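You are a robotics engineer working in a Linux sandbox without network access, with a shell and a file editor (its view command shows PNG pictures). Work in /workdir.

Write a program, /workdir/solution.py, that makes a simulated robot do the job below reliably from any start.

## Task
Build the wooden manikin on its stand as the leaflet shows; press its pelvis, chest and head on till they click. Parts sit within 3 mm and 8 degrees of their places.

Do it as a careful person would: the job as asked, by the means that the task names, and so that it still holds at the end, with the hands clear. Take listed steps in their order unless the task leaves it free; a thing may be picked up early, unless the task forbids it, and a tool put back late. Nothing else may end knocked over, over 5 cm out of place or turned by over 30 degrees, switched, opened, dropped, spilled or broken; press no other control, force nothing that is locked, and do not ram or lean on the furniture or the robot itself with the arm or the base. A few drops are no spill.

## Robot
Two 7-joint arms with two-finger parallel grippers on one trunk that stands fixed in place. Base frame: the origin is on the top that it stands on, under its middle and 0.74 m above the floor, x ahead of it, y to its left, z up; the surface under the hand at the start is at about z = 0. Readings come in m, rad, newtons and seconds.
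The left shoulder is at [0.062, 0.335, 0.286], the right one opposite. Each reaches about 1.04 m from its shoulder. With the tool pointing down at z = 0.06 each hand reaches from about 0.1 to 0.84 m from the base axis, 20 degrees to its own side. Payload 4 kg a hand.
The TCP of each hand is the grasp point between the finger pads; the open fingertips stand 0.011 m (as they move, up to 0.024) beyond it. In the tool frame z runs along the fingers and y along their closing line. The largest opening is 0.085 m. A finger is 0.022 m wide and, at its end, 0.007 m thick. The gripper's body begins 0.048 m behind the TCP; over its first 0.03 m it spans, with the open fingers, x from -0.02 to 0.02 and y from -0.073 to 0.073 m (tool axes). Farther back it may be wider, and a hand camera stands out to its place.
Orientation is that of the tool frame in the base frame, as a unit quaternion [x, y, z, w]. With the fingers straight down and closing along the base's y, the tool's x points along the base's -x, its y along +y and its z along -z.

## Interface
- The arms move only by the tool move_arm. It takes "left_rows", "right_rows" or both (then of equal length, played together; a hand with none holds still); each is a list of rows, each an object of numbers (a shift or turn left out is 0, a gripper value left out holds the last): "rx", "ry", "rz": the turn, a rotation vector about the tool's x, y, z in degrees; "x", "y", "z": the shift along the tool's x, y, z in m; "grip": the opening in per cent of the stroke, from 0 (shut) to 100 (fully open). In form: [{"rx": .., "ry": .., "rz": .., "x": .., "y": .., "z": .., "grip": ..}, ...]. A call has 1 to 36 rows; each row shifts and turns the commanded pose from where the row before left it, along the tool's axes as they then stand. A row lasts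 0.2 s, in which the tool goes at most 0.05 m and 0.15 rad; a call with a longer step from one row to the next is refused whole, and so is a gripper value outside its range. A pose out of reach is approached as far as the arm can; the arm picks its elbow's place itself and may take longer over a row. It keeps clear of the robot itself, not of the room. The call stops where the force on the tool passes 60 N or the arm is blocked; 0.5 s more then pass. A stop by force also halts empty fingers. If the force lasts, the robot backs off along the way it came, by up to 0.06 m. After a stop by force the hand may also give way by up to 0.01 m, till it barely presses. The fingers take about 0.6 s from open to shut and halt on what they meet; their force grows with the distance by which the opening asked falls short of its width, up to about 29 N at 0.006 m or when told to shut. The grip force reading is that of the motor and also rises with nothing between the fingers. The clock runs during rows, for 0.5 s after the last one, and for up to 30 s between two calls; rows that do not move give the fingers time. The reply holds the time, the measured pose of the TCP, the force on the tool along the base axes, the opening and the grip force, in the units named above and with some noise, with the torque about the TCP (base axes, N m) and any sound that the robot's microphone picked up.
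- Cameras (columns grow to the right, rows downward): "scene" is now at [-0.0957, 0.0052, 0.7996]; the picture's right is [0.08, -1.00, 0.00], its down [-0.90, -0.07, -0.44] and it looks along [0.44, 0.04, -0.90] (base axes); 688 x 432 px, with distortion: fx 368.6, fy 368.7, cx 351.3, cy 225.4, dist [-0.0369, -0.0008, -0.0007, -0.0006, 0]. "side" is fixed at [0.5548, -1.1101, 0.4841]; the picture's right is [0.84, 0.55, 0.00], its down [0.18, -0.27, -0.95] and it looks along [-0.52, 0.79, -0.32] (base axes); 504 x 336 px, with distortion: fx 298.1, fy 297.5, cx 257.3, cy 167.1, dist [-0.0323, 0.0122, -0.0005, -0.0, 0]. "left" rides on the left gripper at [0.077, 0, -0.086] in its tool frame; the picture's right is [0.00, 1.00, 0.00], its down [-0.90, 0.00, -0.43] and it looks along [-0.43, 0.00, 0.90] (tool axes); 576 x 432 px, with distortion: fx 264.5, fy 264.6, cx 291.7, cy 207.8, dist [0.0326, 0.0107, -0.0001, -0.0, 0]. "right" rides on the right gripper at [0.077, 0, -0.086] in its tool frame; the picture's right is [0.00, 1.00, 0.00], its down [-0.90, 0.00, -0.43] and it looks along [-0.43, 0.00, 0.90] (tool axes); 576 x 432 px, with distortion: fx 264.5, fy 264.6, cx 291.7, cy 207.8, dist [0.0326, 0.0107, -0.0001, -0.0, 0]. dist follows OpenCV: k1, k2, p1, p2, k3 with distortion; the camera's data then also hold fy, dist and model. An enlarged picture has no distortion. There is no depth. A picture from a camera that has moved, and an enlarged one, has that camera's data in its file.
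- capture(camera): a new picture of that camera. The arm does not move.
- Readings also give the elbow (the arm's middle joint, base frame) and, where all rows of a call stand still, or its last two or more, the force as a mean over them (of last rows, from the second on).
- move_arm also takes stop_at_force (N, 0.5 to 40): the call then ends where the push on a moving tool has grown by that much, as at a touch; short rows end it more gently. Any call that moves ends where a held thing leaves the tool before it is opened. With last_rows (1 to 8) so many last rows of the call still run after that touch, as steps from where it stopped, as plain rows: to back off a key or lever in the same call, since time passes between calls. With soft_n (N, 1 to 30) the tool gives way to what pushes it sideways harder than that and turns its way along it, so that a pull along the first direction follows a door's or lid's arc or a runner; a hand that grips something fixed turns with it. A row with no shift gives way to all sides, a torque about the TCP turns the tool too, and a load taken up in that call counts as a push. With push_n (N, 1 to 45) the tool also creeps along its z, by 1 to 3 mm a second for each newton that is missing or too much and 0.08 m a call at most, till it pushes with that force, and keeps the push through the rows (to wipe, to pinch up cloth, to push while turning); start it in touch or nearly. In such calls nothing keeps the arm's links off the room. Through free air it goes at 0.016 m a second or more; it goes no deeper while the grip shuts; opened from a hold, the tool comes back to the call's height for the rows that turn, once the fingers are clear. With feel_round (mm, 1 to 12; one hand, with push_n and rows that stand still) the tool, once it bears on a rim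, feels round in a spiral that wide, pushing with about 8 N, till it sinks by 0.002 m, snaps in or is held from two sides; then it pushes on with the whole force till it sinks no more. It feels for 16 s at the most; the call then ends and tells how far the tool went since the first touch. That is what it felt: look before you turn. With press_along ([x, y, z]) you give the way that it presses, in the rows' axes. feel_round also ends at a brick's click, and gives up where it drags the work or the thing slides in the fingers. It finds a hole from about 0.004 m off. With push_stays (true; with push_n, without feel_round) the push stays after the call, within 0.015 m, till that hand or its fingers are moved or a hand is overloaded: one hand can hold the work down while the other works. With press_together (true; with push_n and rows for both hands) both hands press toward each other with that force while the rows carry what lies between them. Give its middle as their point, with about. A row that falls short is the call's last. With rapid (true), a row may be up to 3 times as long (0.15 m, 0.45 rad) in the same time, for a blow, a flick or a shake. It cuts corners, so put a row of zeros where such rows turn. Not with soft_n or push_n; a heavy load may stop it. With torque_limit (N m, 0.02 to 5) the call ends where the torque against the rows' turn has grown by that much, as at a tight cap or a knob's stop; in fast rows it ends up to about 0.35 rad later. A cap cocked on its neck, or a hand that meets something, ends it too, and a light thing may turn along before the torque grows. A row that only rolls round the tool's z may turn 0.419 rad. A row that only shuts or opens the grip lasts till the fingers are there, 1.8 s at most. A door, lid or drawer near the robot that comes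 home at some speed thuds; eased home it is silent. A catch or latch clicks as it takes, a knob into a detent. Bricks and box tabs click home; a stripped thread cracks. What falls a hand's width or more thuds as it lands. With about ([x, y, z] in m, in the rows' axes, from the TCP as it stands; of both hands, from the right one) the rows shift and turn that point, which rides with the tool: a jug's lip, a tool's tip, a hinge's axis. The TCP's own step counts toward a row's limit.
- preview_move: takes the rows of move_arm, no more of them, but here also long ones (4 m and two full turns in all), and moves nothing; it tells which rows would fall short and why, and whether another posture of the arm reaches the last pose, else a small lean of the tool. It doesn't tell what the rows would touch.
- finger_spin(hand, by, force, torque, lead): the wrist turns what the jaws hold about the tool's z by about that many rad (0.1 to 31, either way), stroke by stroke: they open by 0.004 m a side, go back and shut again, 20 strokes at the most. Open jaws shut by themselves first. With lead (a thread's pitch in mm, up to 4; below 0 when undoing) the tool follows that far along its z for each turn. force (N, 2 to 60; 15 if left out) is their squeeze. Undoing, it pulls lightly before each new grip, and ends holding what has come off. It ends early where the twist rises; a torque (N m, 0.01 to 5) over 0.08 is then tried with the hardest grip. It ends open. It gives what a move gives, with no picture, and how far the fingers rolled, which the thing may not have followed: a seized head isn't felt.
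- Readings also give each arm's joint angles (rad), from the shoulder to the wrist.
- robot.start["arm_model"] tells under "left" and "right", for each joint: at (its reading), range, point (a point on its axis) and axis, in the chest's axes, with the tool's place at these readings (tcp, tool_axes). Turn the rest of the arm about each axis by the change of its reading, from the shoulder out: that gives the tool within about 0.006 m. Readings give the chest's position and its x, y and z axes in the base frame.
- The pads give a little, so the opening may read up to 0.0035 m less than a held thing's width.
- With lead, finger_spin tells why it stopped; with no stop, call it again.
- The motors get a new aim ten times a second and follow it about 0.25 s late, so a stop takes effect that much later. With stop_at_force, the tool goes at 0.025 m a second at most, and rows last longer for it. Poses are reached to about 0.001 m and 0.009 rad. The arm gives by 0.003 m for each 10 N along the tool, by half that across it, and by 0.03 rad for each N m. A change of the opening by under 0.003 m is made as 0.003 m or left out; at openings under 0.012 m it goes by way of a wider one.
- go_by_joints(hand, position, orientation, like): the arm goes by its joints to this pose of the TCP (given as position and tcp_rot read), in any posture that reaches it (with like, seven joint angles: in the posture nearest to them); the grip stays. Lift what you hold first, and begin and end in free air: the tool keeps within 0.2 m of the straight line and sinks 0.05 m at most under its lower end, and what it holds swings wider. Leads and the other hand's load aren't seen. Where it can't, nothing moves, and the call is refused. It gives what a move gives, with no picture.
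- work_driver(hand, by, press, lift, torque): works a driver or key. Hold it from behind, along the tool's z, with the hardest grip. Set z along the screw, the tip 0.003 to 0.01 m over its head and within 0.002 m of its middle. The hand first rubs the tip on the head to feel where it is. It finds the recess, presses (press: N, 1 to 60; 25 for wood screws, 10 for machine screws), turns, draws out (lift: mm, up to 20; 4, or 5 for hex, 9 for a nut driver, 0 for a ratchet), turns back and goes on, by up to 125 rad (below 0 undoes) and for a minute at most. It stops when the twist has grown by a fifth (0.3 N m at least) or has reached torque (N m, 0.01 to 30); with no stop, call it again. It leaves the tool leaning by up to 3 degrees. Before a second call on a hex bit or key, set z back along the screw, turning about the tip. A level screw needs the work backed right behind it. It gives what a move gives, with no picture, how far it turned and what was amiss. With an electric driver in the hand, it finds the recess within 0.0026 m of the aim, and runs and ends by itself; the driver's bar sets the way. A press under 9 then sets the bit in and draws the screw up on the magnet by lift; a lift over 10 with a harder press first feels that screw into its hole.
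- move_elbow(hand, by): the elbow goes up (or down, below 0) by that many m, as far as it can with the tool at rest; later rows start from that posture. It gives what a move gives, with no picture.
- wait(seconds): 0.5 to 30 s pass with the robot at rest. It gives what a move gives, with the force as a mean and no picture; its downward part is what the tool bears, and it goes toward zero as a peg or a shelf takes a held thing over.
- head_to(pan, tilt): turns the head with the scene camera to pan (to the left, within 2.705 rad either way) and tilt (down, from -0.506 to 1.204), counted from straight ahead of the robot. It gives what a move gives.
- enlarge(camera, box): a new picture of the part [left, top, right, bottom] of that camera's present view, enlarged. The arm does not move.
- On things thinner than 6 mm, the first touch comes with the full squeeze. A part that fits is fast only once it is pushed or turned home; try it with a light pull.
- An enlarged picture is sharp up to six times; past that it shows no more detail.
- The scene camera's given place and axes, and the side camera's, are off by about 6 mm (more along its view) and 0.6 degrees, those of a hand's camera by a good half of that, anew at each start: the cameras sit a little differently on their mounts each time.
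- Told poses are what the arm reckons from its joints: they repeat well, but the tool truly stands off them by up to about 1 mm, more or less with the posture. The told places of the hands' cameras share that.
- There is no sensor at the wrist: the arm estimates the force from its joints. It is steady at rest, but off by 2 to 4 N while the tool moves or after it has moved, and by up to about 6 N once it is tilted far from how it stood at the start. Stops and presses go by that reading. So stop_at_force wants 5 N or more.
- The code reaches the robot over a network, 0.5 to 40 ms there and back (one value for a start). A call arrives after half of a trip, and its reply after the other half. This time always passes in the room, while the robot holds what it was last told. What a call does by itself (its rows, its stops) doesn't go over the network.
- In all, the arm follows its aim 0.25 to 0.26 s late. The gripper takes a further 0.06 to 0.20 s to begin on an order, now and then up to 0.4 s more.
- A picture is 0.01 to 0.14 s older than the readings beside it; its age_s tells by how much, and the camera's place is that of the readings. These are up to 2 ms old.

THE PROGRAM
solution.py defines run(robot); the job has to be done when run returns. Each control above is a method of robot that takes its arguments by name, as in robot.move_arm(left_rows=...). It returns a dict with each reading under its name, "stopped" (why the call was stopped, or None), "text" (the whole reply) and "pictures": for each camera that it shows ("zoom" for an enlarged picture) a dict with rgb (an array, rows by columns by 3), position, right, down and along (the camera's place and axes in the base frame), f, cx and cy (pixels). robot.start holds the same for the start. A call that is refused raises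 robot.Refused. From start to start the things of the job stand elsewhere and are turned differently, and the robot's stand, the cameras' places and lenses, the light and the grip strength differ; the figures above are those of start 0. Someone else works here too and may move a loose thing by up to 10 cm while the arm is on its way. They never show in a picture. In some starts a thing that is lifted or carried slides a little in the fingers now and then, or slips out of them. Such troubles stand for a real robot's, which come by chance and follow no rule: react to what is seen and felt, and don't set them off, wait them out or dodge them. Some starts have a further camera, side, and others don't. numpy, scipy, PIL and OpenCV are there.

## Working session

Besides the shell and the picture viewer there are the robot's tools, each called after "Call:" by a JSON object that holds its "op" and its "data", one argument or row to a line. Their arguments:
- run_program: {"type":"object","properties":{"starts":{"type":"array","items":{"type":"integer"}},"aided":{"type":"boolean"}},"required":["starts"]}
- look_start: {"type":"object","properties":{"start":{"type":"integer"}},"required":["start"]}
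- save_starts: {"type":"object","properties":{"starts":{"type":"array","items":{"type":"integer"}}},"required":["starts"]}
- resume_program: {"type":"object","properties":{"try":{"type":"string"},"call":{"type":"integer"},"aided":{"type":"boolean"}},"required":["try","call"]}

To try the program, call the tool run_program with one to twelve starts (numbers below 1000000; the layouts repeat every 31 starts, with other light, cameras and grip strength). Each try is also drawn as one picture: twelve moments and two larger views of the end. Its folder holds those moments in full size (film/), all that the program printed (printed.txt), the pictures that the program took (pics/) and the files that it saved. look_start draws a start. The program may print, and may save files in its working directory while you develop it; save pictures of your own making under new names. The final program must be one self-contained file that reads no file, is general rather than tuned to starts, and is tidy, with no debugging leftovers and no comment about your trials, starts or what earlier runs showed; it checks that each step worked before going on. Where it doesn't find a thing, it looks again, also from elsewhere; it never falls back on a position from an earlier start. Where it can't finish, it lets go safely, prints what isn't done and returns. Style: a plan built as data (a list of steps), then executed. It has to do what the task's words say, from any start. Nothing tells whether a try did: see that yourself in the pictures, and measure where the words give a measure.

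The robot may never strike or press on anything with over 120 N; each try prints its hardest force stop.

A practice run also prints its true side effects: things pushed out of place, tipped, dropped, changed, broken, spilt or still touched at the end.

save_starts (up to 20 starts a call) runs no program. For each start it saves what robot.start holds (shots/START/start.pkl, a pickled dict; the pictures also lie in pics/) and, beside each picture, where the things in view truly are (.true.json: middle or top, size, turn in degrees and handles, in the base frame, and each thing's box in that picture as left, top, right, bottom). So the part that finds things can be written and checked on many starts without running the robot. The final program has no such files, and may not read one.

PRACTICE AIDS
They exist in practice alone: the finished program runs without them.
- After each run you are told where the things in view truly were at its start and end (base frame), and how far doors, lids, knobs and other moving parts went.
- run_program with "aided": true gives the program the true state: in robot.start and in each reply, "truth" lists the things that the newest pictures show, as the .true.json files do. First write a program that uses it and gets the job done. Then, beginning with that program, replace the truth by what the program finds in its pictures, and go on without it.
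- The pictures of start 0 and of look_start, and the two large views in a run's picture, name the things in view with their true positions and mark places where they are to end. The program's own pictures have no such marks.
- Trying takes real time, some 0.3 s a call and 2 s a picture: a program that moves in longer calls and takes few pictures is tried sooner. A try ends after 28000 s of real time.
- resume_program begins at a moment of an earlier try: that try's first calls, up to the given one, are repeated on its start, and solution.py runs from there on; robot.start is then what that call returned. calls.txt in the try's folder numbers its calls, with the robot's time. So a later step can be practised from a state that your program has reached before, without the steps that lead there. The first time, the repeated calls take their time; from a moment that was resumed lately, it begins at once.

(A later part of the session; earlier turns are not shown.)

```bash
cd /workdir && ls dev tmp runs | head -150 && wc -l dev/*.py && cat dev/build.py
```

```text
dev:
__pycache__
a_base.py
b_shapes.py
build.py
c_vision.py
collect.py
d_survey.py
dbg.py
e_arm.py
f_room.py
full.py
g_plan.py
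h_job.py
kin_tmp.py
shapefit.py
x0.py

runs:
002_start0
003_start0
004_start0
005_start0
006_start0
007_start0
008_start0
009_start0
010_start1
010_start3
011_start10
011_start11
011_start12
011_start13
011_start14
011_start2
011_start4
011_start5
011_start6
011_start7
011_start8
011_start9
012_start1
012_start4
013_start1
013_start4
014_start1
014_start2
014_start3
014_start4
015_start2
015_start3
015_start4
015_start5
015_start6
015_start7
016_start10
016_start11
016_start12
016_start6
016_start8
016_start9
017_start11
017_start12
018_start12

tmp:
L.sh
__pycache__
a.png
a.txt
b.png
b.txt
ba.py
ba2.py
c.png
dev_v15
ed.py
f1.py
f2.py
f3.py
f4.py
f5.py
h1.py
h2.py
h3.py
h4.py
lg.sh
m.png
m2.png
mont.py
o.png
p1.py
p2.py
p3.py
q1.py
q2.py
q3.py
q4.py
room1.pkl
room10.pkl
room11.pkl
room12.pkl
room13.pkl
room14.pkl
room2.pkl
room3.pkl
room4.pkl
room5.pkl
room6.pkl
room7.pkl
room8.pkl
room9.pkl
show.py
show2.py
st.py
stand0.pkl
sv.py
t1.py
t2.py
v1.py
w1.py
    99 dev/a_base.py
   184 dev/b_shapes.py
    20 dev/build.py
   301 dev/c_vision.py
    90 dev/collect.py
   154 dev/d_survey.py
   146 dev/dbg.py
   407 dev/e_arm.py
   204 dev/f_room.py
  2154 dev/full.py
   241 dev/g_plan.py
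   571 dev/h_job.py
    61 dev/kin_tmp.py
   102 dev/shapefit.py
    24 dev/x0.py
  4758 total
import re,sys,shutil
parts=[]
for n in 'a_base b_shapes c_vision d_survey e_arm f_room g_plan h_job'.split():
    s=open(f'/workdir/dev/{n}.py').read()
    parts.append(re.sub(r'^from [a-h]_\w+ import \*\n+','',s).rstrip('\n')+'\n')
full='\n\n'.join(parts)
open('/workdir/dev/full.py','w').write(full)
if sys.argv[1:]==['final']: open('/workdir/solution.py','w').write(full)
else: open('/workdir/solution.py','w').write('''import sys
sys.path.insert(0,'/workdir/dev')
import full, dbg
dbg.install(vars(full))
full.print=lambda *a: dbg.P('PRINT',*a)
def run(robot):
    try: full.run(robot)
    except Exception as e:
        import traceback; dbg.P('CRASH',traceback.format_exc()); print('CRASH',repr(e))
    dbg.P('END')
''')
print(full.count('\n'),'lines')
```

```bash
cd /workdir && cat dev/a_base.py dev/b_shapes.py
```

```text
"""Builds the wooden manikin on its stand, as the leaflet shows."""
from collections import Counter
from copy import copy
from dataclasses import dataclass, field
from functools import cache, cached_property

import cv2
import numpy as np
from scipy import ndimage
from scipy.optimize import least_squares
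from scipy.sparse.csgraph import dijkstra
from scipy.spatial import ConvexHull, cKDTree
from scipy.spatial.distance import cdist
from scipy.spatial.transform import Rotation

MM = 0.001
DEG = np.pi / 180
EX, EY, EZ = np.eye(3)
HANDS = ("left", "right")


# ---------------------------------------------------------------- geometry

def unit(v):
    v = np.asarray(v, float)
    return v / np.maximum(np.linalg.norm(v, axis=-1, keepdims=True), 1e-12)


def norm(v):
    return np.linalg.norm(v, axis=-1)


def rot(axis, angle):
    """Rotation matrices about unit axes; both arguments may be batches."""
    axis, angle = np.asarray(axis, float), np.asarray(angle, float)[..., None, None]
    cross = np.cross(np.eye(3), axis[..., None, :])
    return np.eye(3) + np.sin(angle) * cross + (1 - np.cos(angle)) * (cross @ cross)


def rot_from(vector):
    return rot(unit(vector), norm(vector))


def rot_vector(matrix):
    return Rotation.from_matrix(matrix).as_rotvec()


def frame(rotation=np.eye(3), position=(0, 0, 0)):
    """Homogeneous transforms; both arguments may be batches."""
    rotation, position = np.asarray(rotation, float), np.asarray(position, float)
    out = np.zeros(np.broadcast_shapes(rotation.shape[:-2], position.shape[:-1]) + (4, 4))
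    out[..., :3, :3], out[..., :3, 3], out[..., 3, 3] = rotation, position, 1
    return out


def shift(vector):
    return frame(position=vector)


def raised(pose, height):
    return shift(np.multiply.outer(height, EZ)) @ pose


def inverse(pose):
    back = np.swapaxes(pose[..., :3, :3], -1, -2)
    return frame(back, -(back @ pose[..., :3, 3:])[..., 0])


def apply(pose, points):
    return np.asarray(points) @ np.swapaxes(pose[..., :3, :3], -1, -2) + pose[..., None, :3, 3]


def place(pose, point):
    return pose[..., :3, :3] @ np.asarray(point, float) + pose[..., :3, 3]


def nudged(pose, step):
    """The pose shifted by step[:3] and turned about its own origin by step[3:], in the outer axes."""
    return frame(rot_from(step[3:]) @ pose[:3, :3], pose[:3, 3] + step[:3])


def offset(pose, start):
    """The step that nudges start into pose."""
    return np.r_[pose[:3, 3] - start[:3, 3], rot_vector(pose[:3, :3] @ start[:3, :3].T)]


def wrap(angle):
    return (angle + np.pi) % (2 * np.pi) - np.pi


def angle_between(a, b):
    return np.arccos(np.clip(np.sum(unit(a) * unit(b), axis=-1), -1, 1))


def line_of(start, end, step=0.01, turn=3 * DEG):
    """Poses along the straight line from start to end, without start."""
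    way = offset(end, start)
    count = max(1, int(np.ceil(max(norm(way[:3]) / step, norm(way[3:]) / turn) - 1e-9)))
    return np.array([nudged(start, way * (i + 1) / count) for i in range(count)])
from a_base import *


# ---------------------------------------------------------------- shapes (given in mm)

def loft(rings, power=2.0, count=40):
    """Corners of a convex body through level rings (z, half width[, half depth[, middle's y]])."""
    angle = np.arange(count) * 2 * np.pi / count
    x, y = (np.sign(v) * np.abs(v) ** (2 / power) for v in (np.cos(angle), np.sin(angle)))
    filled = [tuple(ring) + (ring[1], 0)[len(ring) - 2:] for ring in rings]
    return np.concatenate([np.c_[a * x, b * y + middle, np.full(count, z)] for z, a, b, middle in filled])


def ball(middle, radius, low, high):
    angles = np.linspace(*np.arcsin(np.clip((np.array([low, high]) - middle) / radius, -0.99, 0.99)), 9)
    return loft(np.c_[middle + radius * np.sin(angles), radius * np.cos(angles)], count=32)


def round_peg(low, high, chamfer=1.2):
    return loft([(low, 2.95), (high - chamfer, 2.95), (high, 2.95 - chamfer)], count=20)


def square_peg(low, high, half):
    return loft([(low, half), (high - 0.3, half), (high, half - 0.3)], power=16, count=16)


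def along_x(rings):
    return loft(rings)[:, ::-1]


def surface(pieces, inset=0.0, spacing=0.002):
    """Points spread over the faces of convex pieces, or a little under them."""
    found = []
    for corners in pieces:
        faces = ConvexHull(corners).equations + (0, 0, 0, inset)
        spans = [np.arange(low - spacing / 2, high + spacing, spacing) for low, high in zip(corners.min(0), corners.max(0))]
        grid = np.stack(np.meshgrid(*spans), -1).reshape(-1, 3)
        height = grid @ faces[:, :3].T + faces[:, 3]
        nearest, height = height.argmax(1), height.max(1)
        points = (grid - height[:, None] * faces[nearest, :3])[np.abs(height) < 0.6 * spacing]
        found.append(points[(points @ faces[:, :3].T + faces[:, 3]).max(1) < 0.1 * spacing])
    return np.concatenate(found)


def thinned(points, spacing):
    return points[np.unique(np.round(points / spacing), axis=0, return_index=True)[1]]


@dataclass
class Hold:
    """A way to pinch a part: the pads' middle lies between two points, and they close along an axis."""
    start: tuple
    end: tuple
    closing: tuple = None       # None: any way across the part's own z
    cost: float = 0.0


class Kind:
    """A sort of part. Its origin is the mouth of its socket, and its z points up once it is seated."""

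    def __init__(self, name, pieces, holds, rests, turns=1, play=0.3):
        self.name, self.holds = name, holds
        self.turns = turns          # how many turns about its z look alike; 0 for all
        self.play = play * MM       # how far off its peg it may come down
        self.rests = [unit(down) for down in rests]
        self.pieces = [piece * MM for piece in pieces]
        self.corners = np.concatenate(self.pieces)
        self.middle = (self.corners.min(0) + self.corners.max(0)) / 2
        self.radius = norm(self.corners - self.middle).max()

    @cached_property
    def skin(self):
        return surface(self.pieces)

    @cached_property
    def volume(self):
        return sum(ConvexHull(piece).volume for piece in self.pieces)

    @cached_property
    def balls(self):
        """Few small spheres that stand for the part while it is carried."""
        points = thinned(self.skin, 0.007)
        return np.c_[points, np.full(len(points), 0.0005)]

    @cached_property
    def core(self):
        """Few points just under the skin."""
        return thinned(surface(self.pieces, 0.0018), 0.006)


def lying(tilt, ways):
    """Downward directions, in a part's own axes, when its z is tilted by so many degrees."""
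    return [rot(EZ, way * DEG) @ rot(EX, tilt * DEG) @ -EZ for way in ways]


UPRIGHT = [-EZ]
FOOT = Kind(
    "foot",
    [loft([(0, 8.5, 18.9, -9.6), (3, 8.85, 19.7, -9.5), (6.5, 8.6, 17.7, -8.3), (11, 7, 12.4, -5.4), (14, 4.6, 7.2, -1)], 2.5),
     ball(17.5, 7.4, 11.5, 22), round_peg(22, 32)],
    [Hold((0, -16, 5), (0, -6, 5), EX), Hold((0, 0, 27), (0, 0, 29))],
    UPRIGHT + lying(97, (90, -90)))
SHIN = Kind(
    "shin",
    [loft([(0, 6.6), (29.5, 9.5), (38.1, 10.15), (45.5, 9.6), (53.5, 8.1)]), ball(55.7, 8.85, 52, 61), round_peg(61, 71)],
    [Hold((0, 0, 34), (0, 0, 43))], UPRIGHT + lying(87, (0,)) + lying(101, (0,)), turns=0, play=0.8)
THIGH = Kind(
    "thigh",
    [loft([(0, 8.2), (28, 11.05), (41.5, 11.8), (49.3, 11.05), (55.8, 9.15)]), ball(57.4, 9.35, 54, 63), round_peg(63, 71, 2)],
    [Hold((0, 0, 34), (0, 0, 43))], UPRIGHT + lying(87, (0,)) + lying(101, (0,)), turns=0, play=0.8)
PELVIS = Kind(
    "pelvis",
    [loft([(0, 25.95, 14.25), (4, 28.95, 15.95), (12, 28.95, 15.95), (23, 25.95, 14.3), (31, 21, 11.55), (33, 16.9, 9.45)], 2.6, 56),
     square_peg(33, 63, 3)],
    [Hold((0, 0, 8), (0, 0, 10), axis) for axis in (EX, EY)] + [Hold((0, 0, 42), (0, 0, 54), axis, 1.0) for axis in (EX, EY)],
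    UPRIGHT + lying(99, (0,)) + lying(111, (0,)) + lying(100, (90,)), turns=2, play=0.5)
WAIST = Kind(
    "waist", [ball(9.1, 15.3, 0, 18.2)], [Hold((0, 0, 9), (0, 0, 9))],
    UPRIGHT + lying(33, (0,)) + lying(80, (0,)), turns=0, play=0.4)
CHEST = Kind(
    "chest",
    [loft([(0, 15.75, 9.6), (4, 19.8, 12.1), (20, 24.85, 15.1), (36, 27.9, 16.75), (46, 26.8, 16), (53, 19.85, 12.05)], 2.6, 56),
     ball(55.15, 7.8, 53, 60), round_peg(60, 71)]
    + [piece + (side * 38, 0, 0) for side in (1, -1)
       for piece in (ball(38, 8.9, 29, 38), square_peg(38, 46.5, 2.6), along_x([(-side * 14, 4.05), (-side * 4, 4.05)]) + 33 * EZ)],
    [Hold((0, 0, 10), (0, 0, 20), EX), Hold((0, 0, 34), (0, 0, 42), EY), Hold((0, 0, 65), (0, 0, 67), None, 3.0)],
    UPRIGHT + lying(84, (0,)) + lying(100, (0,)), turns=2)
HEAD = Kind(
    "head", [loft([(0, 6.45), (4, 9.45), (12, 12.75), (24, 14.75), (33, 13.8), (40, 9.8), (43.5, 4), (44, 0.5)])],
    [Hold((0, 0, 23), (0, 0, 26))], UPRIGHT + lying(80, (0,)) + lying(97, (0,)), turns=0, play=0.8)
UPPER_ARM = Kind(
    "upper arm",
    [loft([(0, 8.9), (5, 8.8), (9.4, 7.8), (13.6, 3.9)]),
     along_x([(8, 5.45), (14, 7.4), (25.9, 8.1), (40.6, 7.2), (50.5, 5.65)]) @ rot(EY, 19.1 * DEG).T + 11.3 * EZ,
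     ball(-4.3, 8.3, -12.6, 1.1) + 55 * EX, round_peg(1.1, 11) + 55 * EX],
    [Hold((19, 0, 4.7), (29, 0, 1.3), rot(rot(EY, 19.1 * DEG) @ EX, roll * DEG) @ EY, abs(roll) / 60) for roll in range(-75, 91, 15)]
    + [Hold((0, 0, 3), (0, 0, 5), rot(EZ, turn * DEG) @ EY, abs(turn) / 60) for turn in (-40, -20, 0, 20, 40)]
    + [Hold((55, 0, -4.3), (55, 0, -4.3), None, 3.0)] * 2,
    [rot(EX, roll * DEG) @ rot(EY, 12 * DEG * np.cos(roll * DEG)) @ -EZ for roll in range(0, 360, 45)])
FOREARM = Kind(
    "forearm",
    [loft([(0, 6.55), (11.8, 7.55), (22.4, 7.15), (40.3, 4.9)]), ball(44, 5.1, 40.3, 48),
     loft([(47.1, 4.1, 1.95), (53.9, 7.1, 3.4), (62.8, 7.55, 3.6), (71.8, 6, 2.85), (76, 3, 1.4)])],
    [Hold((0, 0, 16), (0, 0, 24)), Hold((0, 0, 59), (0, 0, 65), EY, 0.5)],
    UPRIGHT + lying(90, (0, 45, 90, 135)), turns=2, play=0.8)
KINDS = (FOOT, SHIN, THIGH, PELVIS, WAIST, CHEST, HEAD, UPPER_ARM, FOREARM)

# The stand's origin is the foot of its rod; the toes point along its -y.
STAND_HEIGHT, STAND_RADIUS, BOARD_HEIGHT = 0.010, 0.055, 0.014
STAND = Kind("stand", [loft([(-10, 55), (0, 55)]), loft([(0, 2), (162, 2)], count=12)]
             + [square_peg(0, 6.5, 2.35) + side * 17 * EX for side in (1, -1)], [], [])
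SOLE_MARKS = np.array([loft([(0.1, 10.65, 23.65, -11)], count=72) + side * 17 * EX for side in (1, -1)]) * MM


def finger_reach(gap):
    """How far the fingertips stand beyond the TCP."""
    return np.sqrt(0.0575 ** 2 - (gap / 2 - 0.0057) ** 2) - 0.033


def hand_balls(gap):
    """Spheres (x, y, z, radius) that cover the gripper and its camera, in the tool's axes."""
    return hand_balls_at(round(min(max(gap, 0), 0.085) / MM * 2) / 2)


@cache
def hand_balls_at(gap_mm):
    pad, tip = gap_mm / 2, finger_reach(gap_mm * MM) / MM
    swing = np.arcsin(37 / 57.5) - np.arcsin((pad - 5.7) / 57.5)
    knuckle = (30.6 + 31.8 * np.cos(swing - 0.13), -84 + 31.8 * np.sin(swing - 0.13))
    finger = [(x, pad + 3.7, tip - back, 3.9) for x in (-7.3, -2.4, 2.4, 7.3) for back in (3.8, 8.5, 13.5, 19, 25, 31)]
    finger += [(x, pad + y, tip - 1.3, 1.3) for x in (-9.7, 9.7) for y in (1.3, 5.7)]
    finger += [(x, pad + y, tip - back, r) for x in (-6, 6) for y, back, r in ((7, 22, 6.5), (10, 32, 8.5), (15, 42, 10))]
    finger += [(x, y, z, 8.5) for x in (-11, 11) for y, z in np.linspace((pad + 7.2, tip - 44.5), (12.7, -77.5), 4)]
    finger += [(x, y, z, 10) for x in (-6, 6) for y, z in np.linspace((pad + 25, tip - 51), knuckle, 4)]
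    body = [(0, 0, -70, 20), (0, 23, -84, 24), (0, -23, -84, 24), (0, 0, -118, 44), (80, 0, -96, 22), (55, 0, -112, 15)]
    body += [(0, 0, z, 48) for z in range(-150, -300, -35)]
    body += [(-39, y, z, 16) for y in (-9, 9) for z in (-90, -106)]
    body += [(x, y, -148, 21) for x in (42, 63) for y in (-28, 0, 28)]
    finger = np.array(finger)
    return np.concatenate([finger, finger * (1, -1, 1, 1), body]) * MM


def carried_balls(kind, grip):
    return np.c_[apply(grip, kind.balls[:, :3]), kind.balls[:, 3]]
```

```bash
cd /workdir && cat dev/e_arm.py
```

```text
from d_survey import *


# ---------------------------------------------------------------- arms

class Trouble(Exception):
    """A step did not go as it should."""


class NoWay(Trouble):
    """A move cannot be made, and nothing has been met."""


class Chain:
    """Kinematics of one arm, from the model that the robot gives."""

    def __init__(self, model, chest):
        self.low, self.high = np.array(model["range"]).T
        points, axes = apply(chest, model["point"]), unit(model["axis"]) @ chest[:3, :3].T
        self.points, self.axes = np.zeros((7, 3)), np.zeros((7, 3))
        undo = np.eye(4)
        for i, reading in enumerate(model["at"]):
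            self.points[i], self.axes[i] = place(undo, points[i]), undo[:3, :3] @ axes[i]
            back = rot(axes[i], -reading)
            undo = undo @ frame(back, points[i] - back @ points[i])
        tool = frame(Rotation.from_matrix(np.array(model["tool_axes"]).T).as_matrix(), model["tcp"])
        self.tool = undo @ chest @ tool
        self.shoulder = np.r_[self.points[0, :2], self.points[1, 2]]
        self.upper, self.fore, self.wrist = np.diff(np.r_[self.points[[1, 3, 5], 2], self.tool[2, 3]])
        self.signs = np.sign(self.axes[:, 1] + self.axes[:, 2])

    def forward(self, q):
        """Tool poses, joint points and joint axes for a batch of postures."""
        pose = np.broadcast_to(np.eye(4), q.shape[:-1] + (4, 4))
        points, axes = [], []
        for i in range(7):
            points.append(place(pose, self.points[i]))
            axes.append(pose[..., :3, :3] @ self.axes[i])
            turn = rot(self.axes[i], q[..., i])
            pose = pose @ frame(turn, self.points[i] - turn @ self.points[i])
        return pose @ self.tool, np.stack(points, -2), np.stack(axes, -2)

    def postures(self, tools, swivels):
        """Closed-form postures (poses, choices, 7) for the given elbow swivels; NaN where out of reach."""
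        def split(m, sign):
            return (np.arctan2(sign * m[..., 1, 2], sign * m[..., 0, 2]), sign * np.arccos(np.clip(m[..., 2, 2], -1, 1)),
                    np.arctan2(sign * m[..., 2, 1], -sign * m[..., 2, 0]))
        reach = tools[:, :3, 3] - self.wrist * tools[:, :3, 2] - self.shoulder
        cosine = (norm(reach) ** 2 - self.upper ** 2 - self.fore ** 2) / (2 * self.upper * self.fore)
        elbow = np.where(np.abs(cosine) < 1, np.arccos(np.clip(cosine, -1, 1)), np.nan)
        lean = angle_between(reach, EZ) - np.arctan2(self.fore * np.sin(elbow), self.upper + self.fore * np.cos(elbow))
        upright = rot(EZ, np.arctan2(reach[:, 1], reach[:, 0])) @ rot(EY, lean)
        upper = rot(unit(reach)[:, None], swivels) @ upright[:, None]
        wrist = np.swapaxes(upper @ rot(EY, elbow)[:, None], -1, -2) @ (tools[:, None, :3, :3] @ self.tool[:3, :3].T)
        elbow = np.broadcast_to(elbow[:, None], upper.shape[:2])
        found = [np.stack(split(upper, a) + (elbow,) + split(wrist, b), -1) for a in (1, -1) for b in (1, -1)]
        return np.concatenate(found, 1) * self.signs

    def solve(self, tools, q, rounds=3):
        """The postures next to q that reach the poses, and by how much they miss them."""
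        for i in range(rounds + 1):
            now, points, axes = self.forward(q)
            spin = np.cross(now[..., :3, :3], tools[..., :3, :3], axis=-2).sum(-1) / 2
            miss = np.concatenate([tools[..., :3, 3] - now[..., :3, 3], 0.3 * spin], -1)
            if i == rounds:
                return q, norm(miss)
            rate = np.concatenate([np.cross(axes, now[..., None, :3, 3] - points), 0.3 * axes], -1)
            square = np.swapaxes(rate, -1, -2) @ rate + 1e-4 * np.eye(6)
            q = q + np.clip((rate @ np.linalg.solve(square, miss[..., None]))[..., 0], -0.4, 0.4)

    def slack(self, q):
        """How far the postures are from the nearest joint limit."""
        return np.nan_to_num(np.minimum(q - self.low, self.high - q).min(-1), nan=-1)


class Obstacles:
    """What a moving arm must keep off: boxes (pose, half sizes), spheres and points."""

    def __init__(self, boxes, balls=np.zeros((0, 4)), points=np.zeros((0, 3))):
        self.boxes, self.balls, self.tree = boxes, balls, cKDTree(points, balanced_tree=False, compact_nodes=False)

    def plus(self, boxes=(), balls=np.zeros((0, 4))):
        more = copy(self)
        more.boxes, more.balls = self.boxes + list(boxes), np.concatenate([self.balls, balls])
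        return more

    def gap(self, centres, radii, enough=0.03):
        """The least free distance round each set of spheres, counted up to what is enough."""
        flat = centres.reshape(-1, 3)
        radii = np.broadcast_to(radii, centres.shape[:-1]).ravel()
        near = np.empty(len(flat))
        for group, largest in ((radii <= 0.012, 0.012), (radii > 0.012, 0.06)):
            near[group] = self.tree.query(flat[group], eps=0.02, distance_upper_bound=largest + enough)[0]
        bound = radii.max() + enough
        low, high = flat.min(0) - bound, flat.max(0) + bound
        for pose, half in self.boxes:
            if (np.abs(pose[:3, 3] - (low + high) / 2) < np.abs(pose[:3, :3]) @ half + (high - low) / 2).all():
                x, y, z = np.abs(pose[:3, :3].T @ (flat - pose[:3, 3]).T) - half[:, None]
                outside = np.sqrt(np.maximum(x, 0) ** 2 + np.maximum(y, 0) ** 2 + np.maximum(z, 0) ** 2)
                near = np.minimum(near, outside + np.minimum(np.maximum(np.maximum(x, y), z), 0))
        close = self.balls[((self.balls[:, :3] + self.balls[:, 3:] > low) & (self.balls[:, :3] - self.balls[:, 3:] < high)).all(1)]
        if len(close):
            near = np.minimum(near, (cdist(close[:, :3], flat) - close[:, 3:]).min(0))
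        return np.minimum((near - radii).reshape(centres.shape[:-1]).min(-1), enough)

    def gap_at(self, tools, balls, enough=0.03):
        return self.gap(apply(tools, balls[..., :3]), balls[..., 3], enough)


class Link:
    """Calls the robot and keeps its latest readings."""

    def __init__(self, robot):
        self.robot, self.state = robot, dict(robot.start)
        self.clicks = 0

    def call(self, control, **arguments):
        try:
            reply = getattr(self.robot, control)(**arguments)
        except self.robot.Refused as refusal:
            raise NoWay(f"{control} was refused: {refusal}") from None
        self.state.update(reply)
        self.clicks += any(sound in str(reply.get("heard")) for sound in ("snap", "click"))
        return reply


class Camera:
    """One of the robot's cameras."""

    def __init__(self, link, name):
        self.link, self.name, self.lens = link, name, link.robot.start["pictures"][name]
        self.size = np.array(self.lens["rgb"].shape[1::-1])
        self.tint = np.zeros(2)

    def box_round(self, pose, points, margin=8):
        """The part of the raw picture in which the points show, or None."""
        local = apply(inverse(pose), points)
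        rays = local[:, :2] / np.maximum(local[:, 2:], 0.01)
        squares = np.minimum(np.sum(rays ** 2, 1, keepdims=True), 2)
        bend = np.ravel(self.lens.get("dist", (0, 0)))
        pixels = rays * (1 + bend[0] * squares + bend[1] * squares ** 2) * self.lens["f"] + (self.lens["cx"], self.lens["cy"])
        middle, half = (pixels.max(0) + pixels.min(0)) / 2, np.maximum(np.ptp(pixels, axis=0) / 2 + margin, self.size / 12)
        low, high = np.maximum(middle - half, 0), np.minimum(middle + half, self.size)
        return np.r_[low, high] if (high - low > 24).all() else None

    def halves(self):
        """The left and right part of the picture above the fingers."""
        return np.array([(0, 0, 0.53, 0.57), (0.47, 0, 1, 0.57)]) * np.tile(self.size, 2)

    def enlarge(self, box):
        return self.link.call("enlarge", camera=self.name, box=[int(edge) for edge in box])["pictures"]["zoom"]


TOLD_MOUNT = frame(rot(EY, -np.arcsin(0.43)) @ rot(EZ, np.pi / 2), (0.077, 0, -0.086))
SWIVELS = np.arange(-60, 61, 15) * DEG
JOINT_WEIGHTS = np.array([1.0, 1.0, 0.8, 0.8, 0.5, 0.6, 0.35])
HOME = np.array([-1.2, -0.05, 0, 1.6, 0, 1.4, np.pi / 2])
READY = np.array([0.3, 0.3, 0, 1.7, 0, 1.1, np.pi / 2])
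FULL_GAP = 0.085
HAND_BODY = np.array([ball for ball in hand_balls(FULL_GAP) if ball[3] > 0.012])
HAND_BULK = np.r_[HAND_BODY, [(0, 0, 0.005, 0.025), (0, 0, -0.04, 0.03)],
                  [(0, side * y, z, radius) for side in (1, -1) for y, z, radius in ((0.036, 0, 0.026), (0.045, -0.045, 0.034))]]


class Arm:
    """One arm with its gripper and camera."""

    def __init__(self, link, hand, rng):
        start = link.robot.start
        self.link, self.hand, self.rng = link, hand, rng
        self.chain = Chain(start["arm_model"][hand], frame(np.array(start["chest axes"]).T, start["chest position"]))
        self.camera, self.mount = Camera(link, hand), TOLD_MOUNT
        self.column = np.array([(*self.chain.shoulder[:2], z, 0.05 if z < 0.2 else 0.06) for z in np.linspace(0, self.chain.shoulder[2], 12)])
        self.aim = self.pose        # the pose last asked for
        self.load = None            # the part in the fingers, posed in the tool's axes
        self.trail = []             # the poses that lead back to the free air
        self.stops = []             # the postures that it has come through

    def reading(self, name):
        return np.array(self.link.state[f"{self.hand}_{name}"])

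    @property
    def pose(self):
        return frame(Rotation.from_quat(self.reading("tcp_rot")).as_matrix(), self.reading("position"))

    @property
    def joints(self):
        return self.reading("joint angles")

    @property
    def gap(self):
        return float(self.reading("finger_gap"))

    @property
    def force(self):
        return self.reading("contact_force")

    @property
    def carried(self):
        return Body(self.load.kind, self.pose @ self.load.pose)

    @property
    def holding(self):
        return self.load is not None and self.gap > 0.002

    def exact_pose(self):
        """The tool's pose by the camera's told place: a little off, but without noise, so good for small differences."""
        return told_pose(self.link.call("capture", camera=self.hand)["pictures"][self.hand]) @ inverse(TOLD_MOUNT)

    # Where the arm's links are, and which postures serve.

    def tool_balls(self):
        balls = hand_balls(self.gap)
        return balls if self.load is None else np.concatenate([balls, carried_balls(self.load.kind, self.load.pose)])

    def link_balls(self, points):
        share = np.linspace(0, 1, 7)[:, None]
        return np.concatenate([points[..., None, a, :] * (1 - share) + points[..., None, a + 2, :] * share for a in (1, 3)], -2)

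    def balls(self, joints=None, fine=False):
        """Spheres that cover the arm, as it stands or in another posture."""
        tool, points, _ = self.chain.forward(self.joints if joints is None else joints)
        hand, links = hand_balls(self.gap) if fine else HAND_BULK, self.link_balls(points)
        return np.concatenate([np.c_[apply(self.pose if joints is None else tool, hand[:, :3]), hand[:, 3]],
                               np.c_[links, np.full(len(links), 0.058)], self.column])

    def clearance(self, postures, obstacles, balls):
        tools, points, _ = self.chain.forward(postures)
        hand, links = apply(tools, balls[:, :3]), self.link_balls(points)
        few = np.r_[np.flatnonzero(balls[:, 3] > 0.012), np.arange(0, len(balls), 6)]
        own = (norm(hand[:, few, None] - links[:, None, :7]) - balls[few, 3:] - 0.065).min((1, 2))
        return np.minimum.reduce([obstacles.gap(hand, balls[:, 3]), obstacles.gap(links[:, 4:], 0.06), own])

    def within_reach(self, tools):
        stretch = norm(place(tools, -self.chain.wrist * EZ) - self.chain.shoulder)
        return (stretch > 0.27) & (stretch < 0.73)

    def strain(self, postures):
        """How awkward the postures are."""
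        return (0.4 * np.abs(postures[..., 2]) + 0.15 * np.abs(postures[..., 4])
                + 3 * np.maximum(0.35 - self.chain.slack(postures), 0) + 3 * np.maximum(0.6 - postures[..., 3], 0))

    def rough_postures(self, tools, near, swivels=SWIVELS, slack=0.1):
        """For each pose its closed-form postures and what they cost from near; inf for those that don't serve."""
        postures = self.chain.postures(tools, swivels)
        cost = self.strain(postures) + 0.3 * norm((postures - near) * JOINT_WEIGHTS)
        serves = (self.chain.slack(postures) > slack) & (np.abs(postures[..., 2]) < 1.9) & (postures[..., 3] > 0.35)
        return postures, np.where(serves, cost, np.inf)

    def posture_for(self, tools, obstacles, margin, slack):
        """The best posture for the first pose from which the arm also reaches the others, or None."""
        postures, cost = (found[0] for found in self.rough_postures(tools[:1], READY, slack=slack))
        for index in np.argsort(cost)[:4]:
            if np.isfinite(cost[index]):
                first = self.chain.solve(tools[0], postures[index])[0]
                solved, miss = self.chain.solve(tools, np.tile(first, (len(tools), 1)), 5)
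                if miss.max() < 0.001 and self.chain.slack(solved).min() > 0.7 * slack and solved[:, 3].min() > 0.3:
                    if self.clearance(solved, obstacles, HAND_BODY).min() > margin:
                        return first
        return None

    # Moves through free air.

    def route(self, goal, obstacles, direct=True):
        """Postures that lead to the goal, from a road map whose edges are checked as they are needed."""
        balls, ends = self.tool_balls(), np.array([self.joints, goal])
        room = self.clearance(ends, obstacles, balls)

        def clear(postures):
            needed = (room - 0.003 + 0.06 * cdist(postures * JOINT_WEIGHTS, ends * JOINT_WEIGHTS)).min(1)
            return self.clearance(postures, obstacles, balls) > np.minimum(needed, 0.02)

        def passable(a, b):
            postures = np.linspace(a, b, int(np.abs(a - b) @ JOINT_WEIGHTS / 0.025) + 3)
            return all(clear(postures[first::3]).all() for first in range(3))

        if direct and passable(*ends):
            return [goal]
        for scatter in (0.15, 0.3, 0.5, 0.8):
            share = np.clip(self.rng.uniform(-0.2, 1.2, (200, 1)), 0, 1)
            nodes = ends[0] + share * (ends[1] - ends[0]) + self.rng.normal(0, scatter, (200, 7))
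            nodes = np.concatenate([np.reshape(self.stops[-12:] * direct, (-1, 7)), nodes])
            nodes = np.concatenate([ends, nodes[(self.chain.slack(nodes) > 0.06) & clear(nodes)]])
            places = np.c_[nodes * JOINT_WEIGHTS, 4 * self.chain.forward(nodes)[0][:, :3, 3]]
            lengths, checked = cdist(places, places) + 0.2, {(0, 1): False}
            while len(checked) < 70:
                before = dijkstra(lengths, indices=0, return_predecessors=True)[1]
                path = [1]
                while path[0] > 0:
                    path.insert(0, before[path[0]])
                if path[0] < 0:
                    break
                for a, b in zip(path, path[1:]):
                    if (a, b) not in checked:
                        checked[a, b] = passable(nodes[a], nodes[b])
                    if not checked[a, b]:
                        lengths[a, b] = lengths[b, a] = 0
                        break
                else:
                    return list(nodes[path[1:]])
        raise NoWay(f"the {self.hand} arm has no free way")

    def swing(self, start, goal, tool=None):
        """Goes along the straight line in the joints, in pieces that stay near a straight line in the room."""
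        tools = self.chain.forward(np.linspace(start, goal, 21))[0]
        path = tools[:, :3, 3]
        if norm(path - np.linspace(path[0], path[-1], 21)).max() > 0.12 or path[:, 2].min() < path[[0, -1], 2].min() - 0.03:
            self.swing(start, (start + goal) / 2)
            return self.swing((start + goal) / 2, goal, tool)
        aim = tools[-1] if tool is None else tool
        reply = self.link.call("go_by_joints", hand=self.hand, position=aim[:3, 3].tolist(),
                               orientation=Rotation.from_matrix(aim[:3, :3]).as_quat().tolist(), like=goal.tolist())
        self.aim = aim
        if reply["stopped"] or norm(self.pose[:3, 3] - self.aim[:3, 3]) > 0.01:
            self.aim = self.pose
            raise Trouble(f"the {self.hand} arm was stopped on its way: {reply['stopped']}")

    def travel(self, goal, obstacles, tool=None):
        """Goes to a posture through free air; where the robot refuses a leg of the way, it tries another way."""
        if np.abs(goal - self.joints).max() < 0.15 and tool is None:
            return
        for tries in range(5):
            stops = [self.joints] + self.route(goal, obstacles, direct=tries == 0)
            try:
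                for i in range(1, len(stops)):
                    self.stops.append(stops[i - 1])
                    self.swing(stops[i - 1], stops[i], tool if i == len(stops) - 1 else None)
                return
            except NoWay:
                higher = raised(self.aim, 0.04)
                if obstacles.gap_at(higher, self.tool_balls()) > 0.02:
                    self.slide(higher, tolerance=0.05)
        raise NoWay(f"the {self.hand} arm finds no way")

    def visit(self, tools, costs, obstacles):
        """Goes to the cheapest of the poses that can be reached, and tells whether there was one."""
        balls, failures = self.tool_balls(), 0
        postures, strain = self.rough_postures(tools, self.joints)
        costs = costs[:, None] + strain
        order = np.argsort(costs, axis=None)[:min(np.isfinite(costs).sum(), 4000)]
        for first in range(0, len(order), 200):
            which, choice = np.unravel_index(order[first:first + 200], costs.shape)
            free = self.clearance(postures[which, choice], obstacles, HAND_BULK) > 0.02
            for i, j in zip(which[free], choice[free]):
                if np.isfinite(costs[i, j]):
                    posture, miss = self.chain.solve(tools[i], postures[i, j])
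                    if miss < 0.001 and self.chain.slack(posture) > 0.07 and self.clearance(posture[None], obstacles, balls)[0] > 0.02:
                        try:
                            self.travel(posture, obstacles, tools[i])
                            return True
                        except NoWay:
                            failures += 1
                            costs[norm((postures - posture) * JOINT_WEIGHTS) < 1.0] = np.inf
                            if failures == 3:
                                return False
        return False

    # Straight moves and the fingers.

    def glide(self, *goals, step=0.012, rest=0, **options):
        """Goes along straight lines through the goals, and gives the reply."""
        rows = []
        for goal in goals:
            for pose in line_of(self.aim, goal, step, 4 * DEG):
                change, self.aim = inverse(self.aim) @ pose, pose
                values = np.r_[change[:3, 3], rot_vector(change[:3, :3]) / DEG]
                rows.append(dict(zip(("x", "y", "z", "rx", "ry", "rz"), values.tolist())))
        rows += [{"x": 0.0}] * rest
        for first in range(0, len(rows), 36):
            reply = self.link.call("move_arm", **{f"{self.hand}_rows": rows[first:first + 36]}, **options)
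            if reply["stopped"]:
                self.aim = self.pose
                break
        return reply

    def slide(self, *goals, tolerance=0.003, **options):
        """A glide that must meet nothing."""
        for way in (goals, goals[-1:]):
            reply = self.glide(*way, **options)
            if not reply["stopped"] and norm(self.pose[:3, 3] - goals[-1][:3, 3]) < 0.003:
                return
            self.aim = self.pose
            if reply["stopped"] or norm(self.force) > 12:
                raise Trouble(f"the {self.hand} hand was stopped: {reply['stopped']}")
        if norm(self.pose[:3, 3] - goals[-1][:3, 3]) > tolerance:
            raise Trouble(f"the {self.hand} hand falls short of its goal")

    def push(self, force, **options):
        """Bears on what the hand touches with so many newtons."""
        self.glide(rest=10, push_n=force, **options)
        self.aim = self.pose

    def grip(self, gap):
        share = float(np.clip(100 * gap / FULL_GAP, 0, 100))
        self.link.call("move_arm", **{f"{self.hand}_rows": [{"grip": share}, {"x": 0.0}]})

    def enter(self, *goals, **options):
        """A slide out of the free air, which can be retraced."""
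        for goal in goals:
            self.trail.append(self.aim)
            self.slide(goal, **options)

    def withdraw(self, legs=None):
        """Retraces the trail, or so many legs of it."""
        for _ in range(legs or len(self.trail)):
            self.slide(self.trail[-1], tolerance=0.03)
            self.trail.pop()
```

```bash
cd /workdir && cat dev/g_plan.py
```

```text
from f_room import *


# ---------------------------------------------------------------- choosing a grasp

PAD_WIDTH, PAD_LENGTH = 0.022, 0.037
SAFE_HEIGHT, LEAST_LIFT = 0.10, 0.03


def aloft(tool, balls, least=0.01):
    """The pose over this one from which long moves can start."""
    return raised(tool, max(SAFE_HEIGHT - np.min(apply(tool, balls[:, :3])[:, 2] - balls[:, 3]), least))


def way_in(tool, balls, back):
    """From the free air down, and then along the fingers to the pose."""
    stage = tool @ shift(-back * EZ)
    return [aloft(stage, balls), stage, tool]


def swept(way):
    return np.concatenate([way[:1]] + [line_of(a, b, 0.008) for a, b in zip(way, way[1:])])


def symmetries(kind):
    count = kind.turns or 36
    return frame(rot(EZ, np.arange(count) * 2 * np.pi / count))


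def shortfall(value, wish, scale):
    return (np.maximum(wish - value, 0) / scale) ** 2


def lean(tools):
    return angle_between(tools[..., :3, 2], -EZ)


def sample_grips(part, rng, count):
    """Random ways to pinch a part from above or aslant: its poses in the tool's axes, its widths, and their costs."""
    kind = part.kind
    holds = [kind.holds[i] for i in rng.integers(len(kind.holds), size=count)]
    start, end = (np.array([getattr(hold, name) for hold in holds]) * MM for name in ("start", "end"))
    spot = start + rng.random((count, 1)) * (end - start)
    down = -part.pose[2, :3]
    across = np.cross(EZ, down + rng.normal(0, 0.08, (count, 3)))
    closing = unit([any_way if hold.closing is None else hold.closing for hold, any_way in zip(holds, across)])
    closing *= rng.choice((-1, 1), (count, 1))
    along = rot(closing, rng.uniform(-75, 75, count) * DEG) @ unit(down - closing * (closing @ down)[:, None])[..., None]
    axes = np.stack([np.cross(closing, along[..., 0]), closing, along[..., 0]], -1)
    bite, aside = rng.uniform(0.002, 0.014, count), rng.triangular(-0.008, 0, 0.008, count)
    tips = spot + (axes @ np.c_[aside, 0 * bite, bite][..., None])[..., 0]
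    sunk = tips @ down + np.abs(down @ axes[..., :2]) @ (PAD_WIDTH / 2, 0.012) - np.max(kind.corners @ down)
    lift = np.maximum(sunk + rng.uniform(0.0015, 0.003, count), 0)
    aside, bite = aside - lift * (axes[..., 0] @ down), bite - lift * (axes[..., 2] @ down)
    local = (thinned(kind.skin, 0.0035).astype(np.float32) - np.float32(spot)[:, None]) @ np.float32(axes)
    x, y, z = np.moveaxis(local, -1, 0)
    between = (np.abs(x - aside[:, None]) < PAD_WIDTH / 2) & (np.abs(z - bite[:, None] + PAD_LENGTH / 2) < PAD_LENGTH / 2)
    width = 2 * np.max(np.abs(y) * between, 1).astype(float)
    meant = 2 * np.max(np.abs(y) * (np.hypot(x, z) < 0.005), 1)
    origin = spot + (axes @ np.c_[aside, 0 * bite, bite - finger_reach(np.minimum(width, FULL_GAP))][..., None])[..., 0]
    cost = np.array([hold.cost for hold in holds]) + shortfall(np.minimum(bite, PAD_WIDTH / 2 - np.abs(aside)), 0.008, 0.004)
    good = (bite > 0.001) & (np.abs(aside) < 0.009) & (width < meant + 0.0025) & (width < 0.07) & (np.abs(closing @ down) < 0.6)
    return inverse(frame(axes, origin))[good], width[good], cost[good]


@dataclass
class Target:
    """Where a part is to go: its pose there, and from how high above it comes straight down."""
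    pose: np.ndarray
    rise: float
    turns: np.ndarray           # those that leave it as good as it is


@dataclass
class Delivery:
    """How a held part gets to its target, and the hand away from it."""
    pose: np.ndarray            # the part's, turned as suits the hand
    way: list                   # of the tool, to where the part hovers over its place
    posture: np.ndarray         # at the way's start
    gap: float                  # the opening that lets it go
    cost: float


@dataclass
class Grasp:
    arm: Arm
    part: Body
    grip: np.ndarray            # the part's pose in the tool's axes
    width: float
    gap: float                  # the opening with which the hand comes
    posture: np.ndarray         # at the start of its way in
    target: Target
    cost: float


class Planner:
    """Chooses how one arm takes a part and brings it to a target."""

    def __init__(self, room, arm, part, target, instead_of=None, ease=0.0):
        self.room, self.arm, self.part, self.target = room, arm, part, target
        self.ease = ease * 0.002            # how much of the usual margins may be used up,
        self.slack = 0.1 - 0.05 * ease      # in the room and in the joints
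        self.ground = room.ground()
        self.before = room.things(arm, without=[part, instead_of], extra=[part], parked=True)
        self.carrying = room.things(arm, without=[part, instead_of], parked=True)
        self.after = room.things(arm, without=[part, instead_of], extra=[Body(part.kind, target.pose)], parked=True)
        self.poses = target.pose @ target.turns

    def tightness(self, things, tools, balls):
        """The cost of passing so near to other things and to the ground; inf where it is too near."""
        free, height = things.gap_at(tools, balls, 0.007), self.ground.gap_at(tools, balls, 0.003)
        cost = shortfall(free, 0.007, 0.003) + shortfall(height, 0.003, 0.002)
        return np.where(np.minimum(free, height) > 0.001 - self.ease, cost, np.inf)

    def best_opening(self, things, tools, widths):
        """For each pose the opening that leaves the most room, and its cost."""
        gaps, costs = np.zeros(len(tools)), np.full(len(tools), np.inf)
        open_ones = np.arange(len(tools))
        for room in (0.0025, 0.0045, 0.007):
            if len(open_ones):
                cost = self.tightness(things, tools[open_ones], np.array([hand_balls(width + 2 * room) for width in widths[open_ones]]))
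                better = cost < costs[open_ones]
                open_ones = open_ones[better]
                gaps[open_ones], costs[open_ones] = widths[open_ones] + 2 * room, cost[better]
        return gaps, costs

    def rough_cost(self, tools, things):
        """How awkward the poses are for the arm; inf where they are out of reach or the hand's body has no room."""
        cost = np.full(len(tools), np.inf)
        maybe = np.flatnonzero((lean(tools) < 100 * DEG) & self.arm.within_reach(tools))
        if len(maybe):
            maybe = maybe[things.plus([TABLE]).gap_at(tools[maybe], HAND_BODY, 0.005) > 0.004 - self.ease]
        if len(maybe):
            cost[maybe] = self.arm.rough_postures(tools[maybe], READY, SWIVELS[::2], self.slack)[1].min(1)
        return cost + shortfall(-lean(tools), -45 * DEG, 40 * DEG)

    def delivery(self, grip, width, pose, gap):
        """The delivery with this grip and turn if its whole way is clear, else None."""
        hand, load = hand_balls(width), carried_balls(self.part.kind, grip)
        both, tool = np.concatenate([hand, load]), pose @ inverse(grip)
        way = way_in(raised(tool, self.target.rise), both, 0.06)
        out = way_in(tool, hand_balls(gap), 0.05)
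        cost = max(self.tightness(self.carrying, swept(way + [tool]), hand).max(),
                   self.tightness(self.after, swept(out), hand_balls(gap)).max())
        if cost == np.inf or self.carrying.gap_at(swept(way), load).min() < 0.003 - self.ease:
            return None
        posture = self.arm.posture_for(np.array(way + out), self.carrying, 0.004 - self.ease, self.slack)
        if posture is None or self.carrying.gap_at(np.array([way[0], out[0]]), both).min() < 0.012 - 2 * self.ease:
            return None
        return Delivery(pose, way, posture, gap, cost)

    def deliver(self, grip, width):
        """The best delivery of a part that is in the hand already, or None."""
        tools = self.poses @ inverse(grip)
        gaps, costs = self.best_opening(self.after, tools, np.full(len(tools), width))
        costs += self.rough_cost(tools, self.after)
        for i in np.argsort(costs)[:np.isfinite(costs).sum()]:
            found = self.delivery(grip, width, self.poses[i], gaps[i])
            if found is not None:
                return found
        return None

    def pickup(self, grip, width, gap):
        """The posture from which the hand gets to this grip and away with the part, or None."""
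        tool, hand = self.part.pose @ inverse(grip), hand_balls(gap)
        way = way_in(tool, hand, 0.045)
        both = np.concatenate([hand_balls(width), carried_balls(self.part.kind, grip)])
        lift = [tool, aloft(tool, both, LEAST_LIFT)]
        if (self.tightness(self.before, swept(way), hand).max() == np.inf
                or self.carrying.gap_at(swept(lift), hand_balls(width)).min() < 0.001
                or min(self.before.gap_at(way[0], hand), self.carrying.gap_at(lift[1], both)) < 0.012):
            return None
        return self.arm.posture_for(np.array(way + lift), self.carrying, 0.004 - self.ease, self.slack)

    def grasp(self, count, limit=np.inf):
        """The best of so many random grasps that allows a delivery and costs less than the limit, or None."""
        grips, widths, costs = sample_grips(self.part, self.room.rng, count)
        picks = self.part.pose @ inverse(grips)
        costs += self.rough_cost(picks, self.before)
        which = np.repeat(np.flatnonzero(costs < limit), min(len(self.poses), 3))
        poses = self.poses[(np.arange(len(which)) * 13) % len(self.poses)]
        seats = poses @ inverse(grips[which])
        costs = costs[which] + self.rough_cost(seats, self.after)
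        order, best = np.argsort(costs), None
        for batch in (order[first:first + 80] for first in range(0, len(order), 80)):
            batch = batch[costs[batch] < limit]
            gaps, more = self.best_opening(self.before, picks[which[batch]], widths[which[batch]])
            total = costs[batch] + more
            batch, gaps, total = batch[total < limit], gaps[total < limit], total[total < limit]
            releases, more = self.best_opening(self.after, seats[batch], widths[which[batch]])
            total += more
            for j in np.argsort(total)[:min(np.sum(total < limit), 8)]:
                i = which[batch[j]]
                posture = self.pickup(grips[i], widths[i], gaps[j])
                if posture is not None and self.delivery(grips[i], widths[i], poses[batch[j]], releases[j]) is not None:
                    best, limit = Grasp(self.arm, self.part, grips[i], widths[i], gaps[j], posture, self.target, total[j]), total[j] - 0.2
                    break
        return best


def best_grasp(room, parts, target, counts=(600, 3000), limit=12.0, instead_of=None):
    """The best way for either arm to bring one of the parts to the target, or None."""
    planners, best = [Planner(room, arm, part, target, instead_of) for part in parts for arm in room.arms], None
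    for count in counts:
        for planner in planners:
            best = planner.grasp(count, limit if best is None else best.cost - 0.2) or best
        if best is not None and best.cost < 2.5:
            break
    return best


def resting_places(room, part, downs):
    """Random poses in which the part would rest on a free, level spot, with one of these directions down."""
    kind, things = part.kind, room.things(room.arms[0], without=[part], parked=True)
    centre = room.stand.pose[:2, 3]
    for _ in range(2000):
        spot = room.rng.uniform((0.14, centre[1] - 0.4), (0.45, centre[1] + 0.33))
        beyond = min([(np.abs(place(inverse(pose), (*spot, 0))[:2]) - half[:2]).max() for pose, half in room.boards], default=1)
        if abs(beyond) > kind.radius and norm(spot - centre) > 0.12:
            turn = rot(EZ, room.rng.uniform(0, 2 * np.pi)) @ turn_onto(downs[room.rng.integers(len(downs))], -EZ)
            height = BOARD_HEIGHT * (beyond < 0) - ((kind.corners - kind.middle) @ turn[2]).min()
            pose = frame(turn, np.r_[spot, height] - turn @ kind.middle)
            if things.gap_at(pose, kind.balls) > 0.015:
                yield Target(pose, 0.008, symmetries(kind) if kind.turns or turn[2, 2] > 0.999 else np.eye(4)[None])


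def best_detour(room, part, target=None, limit=16.0):
    """A grasp that sets the part down somewhere else: where the target, if there is one, is in good reach."""
    best, found = None, 0
    for tries, rest in zip(range(120), resting_places(room, part, part.kind.rests[:2] + [-part.pose[2, :3]])):
        onward = 0.0
        if target is not None:
            second = best_grasp(room, [Body(part.kind, rest.pose)], target, (500,), 4.5, part)
            onward = np.inf if second is None else second.cost
        first = onward < limit and best_grasp(room, [part], rest, (1200,), limit - onward)
        if first:
            first.cost += onward
            best, limit, found = first, first.cost - 0.2, found + 1
        if best is not None and tries > 4 * best.cost:
            break
    return best
```

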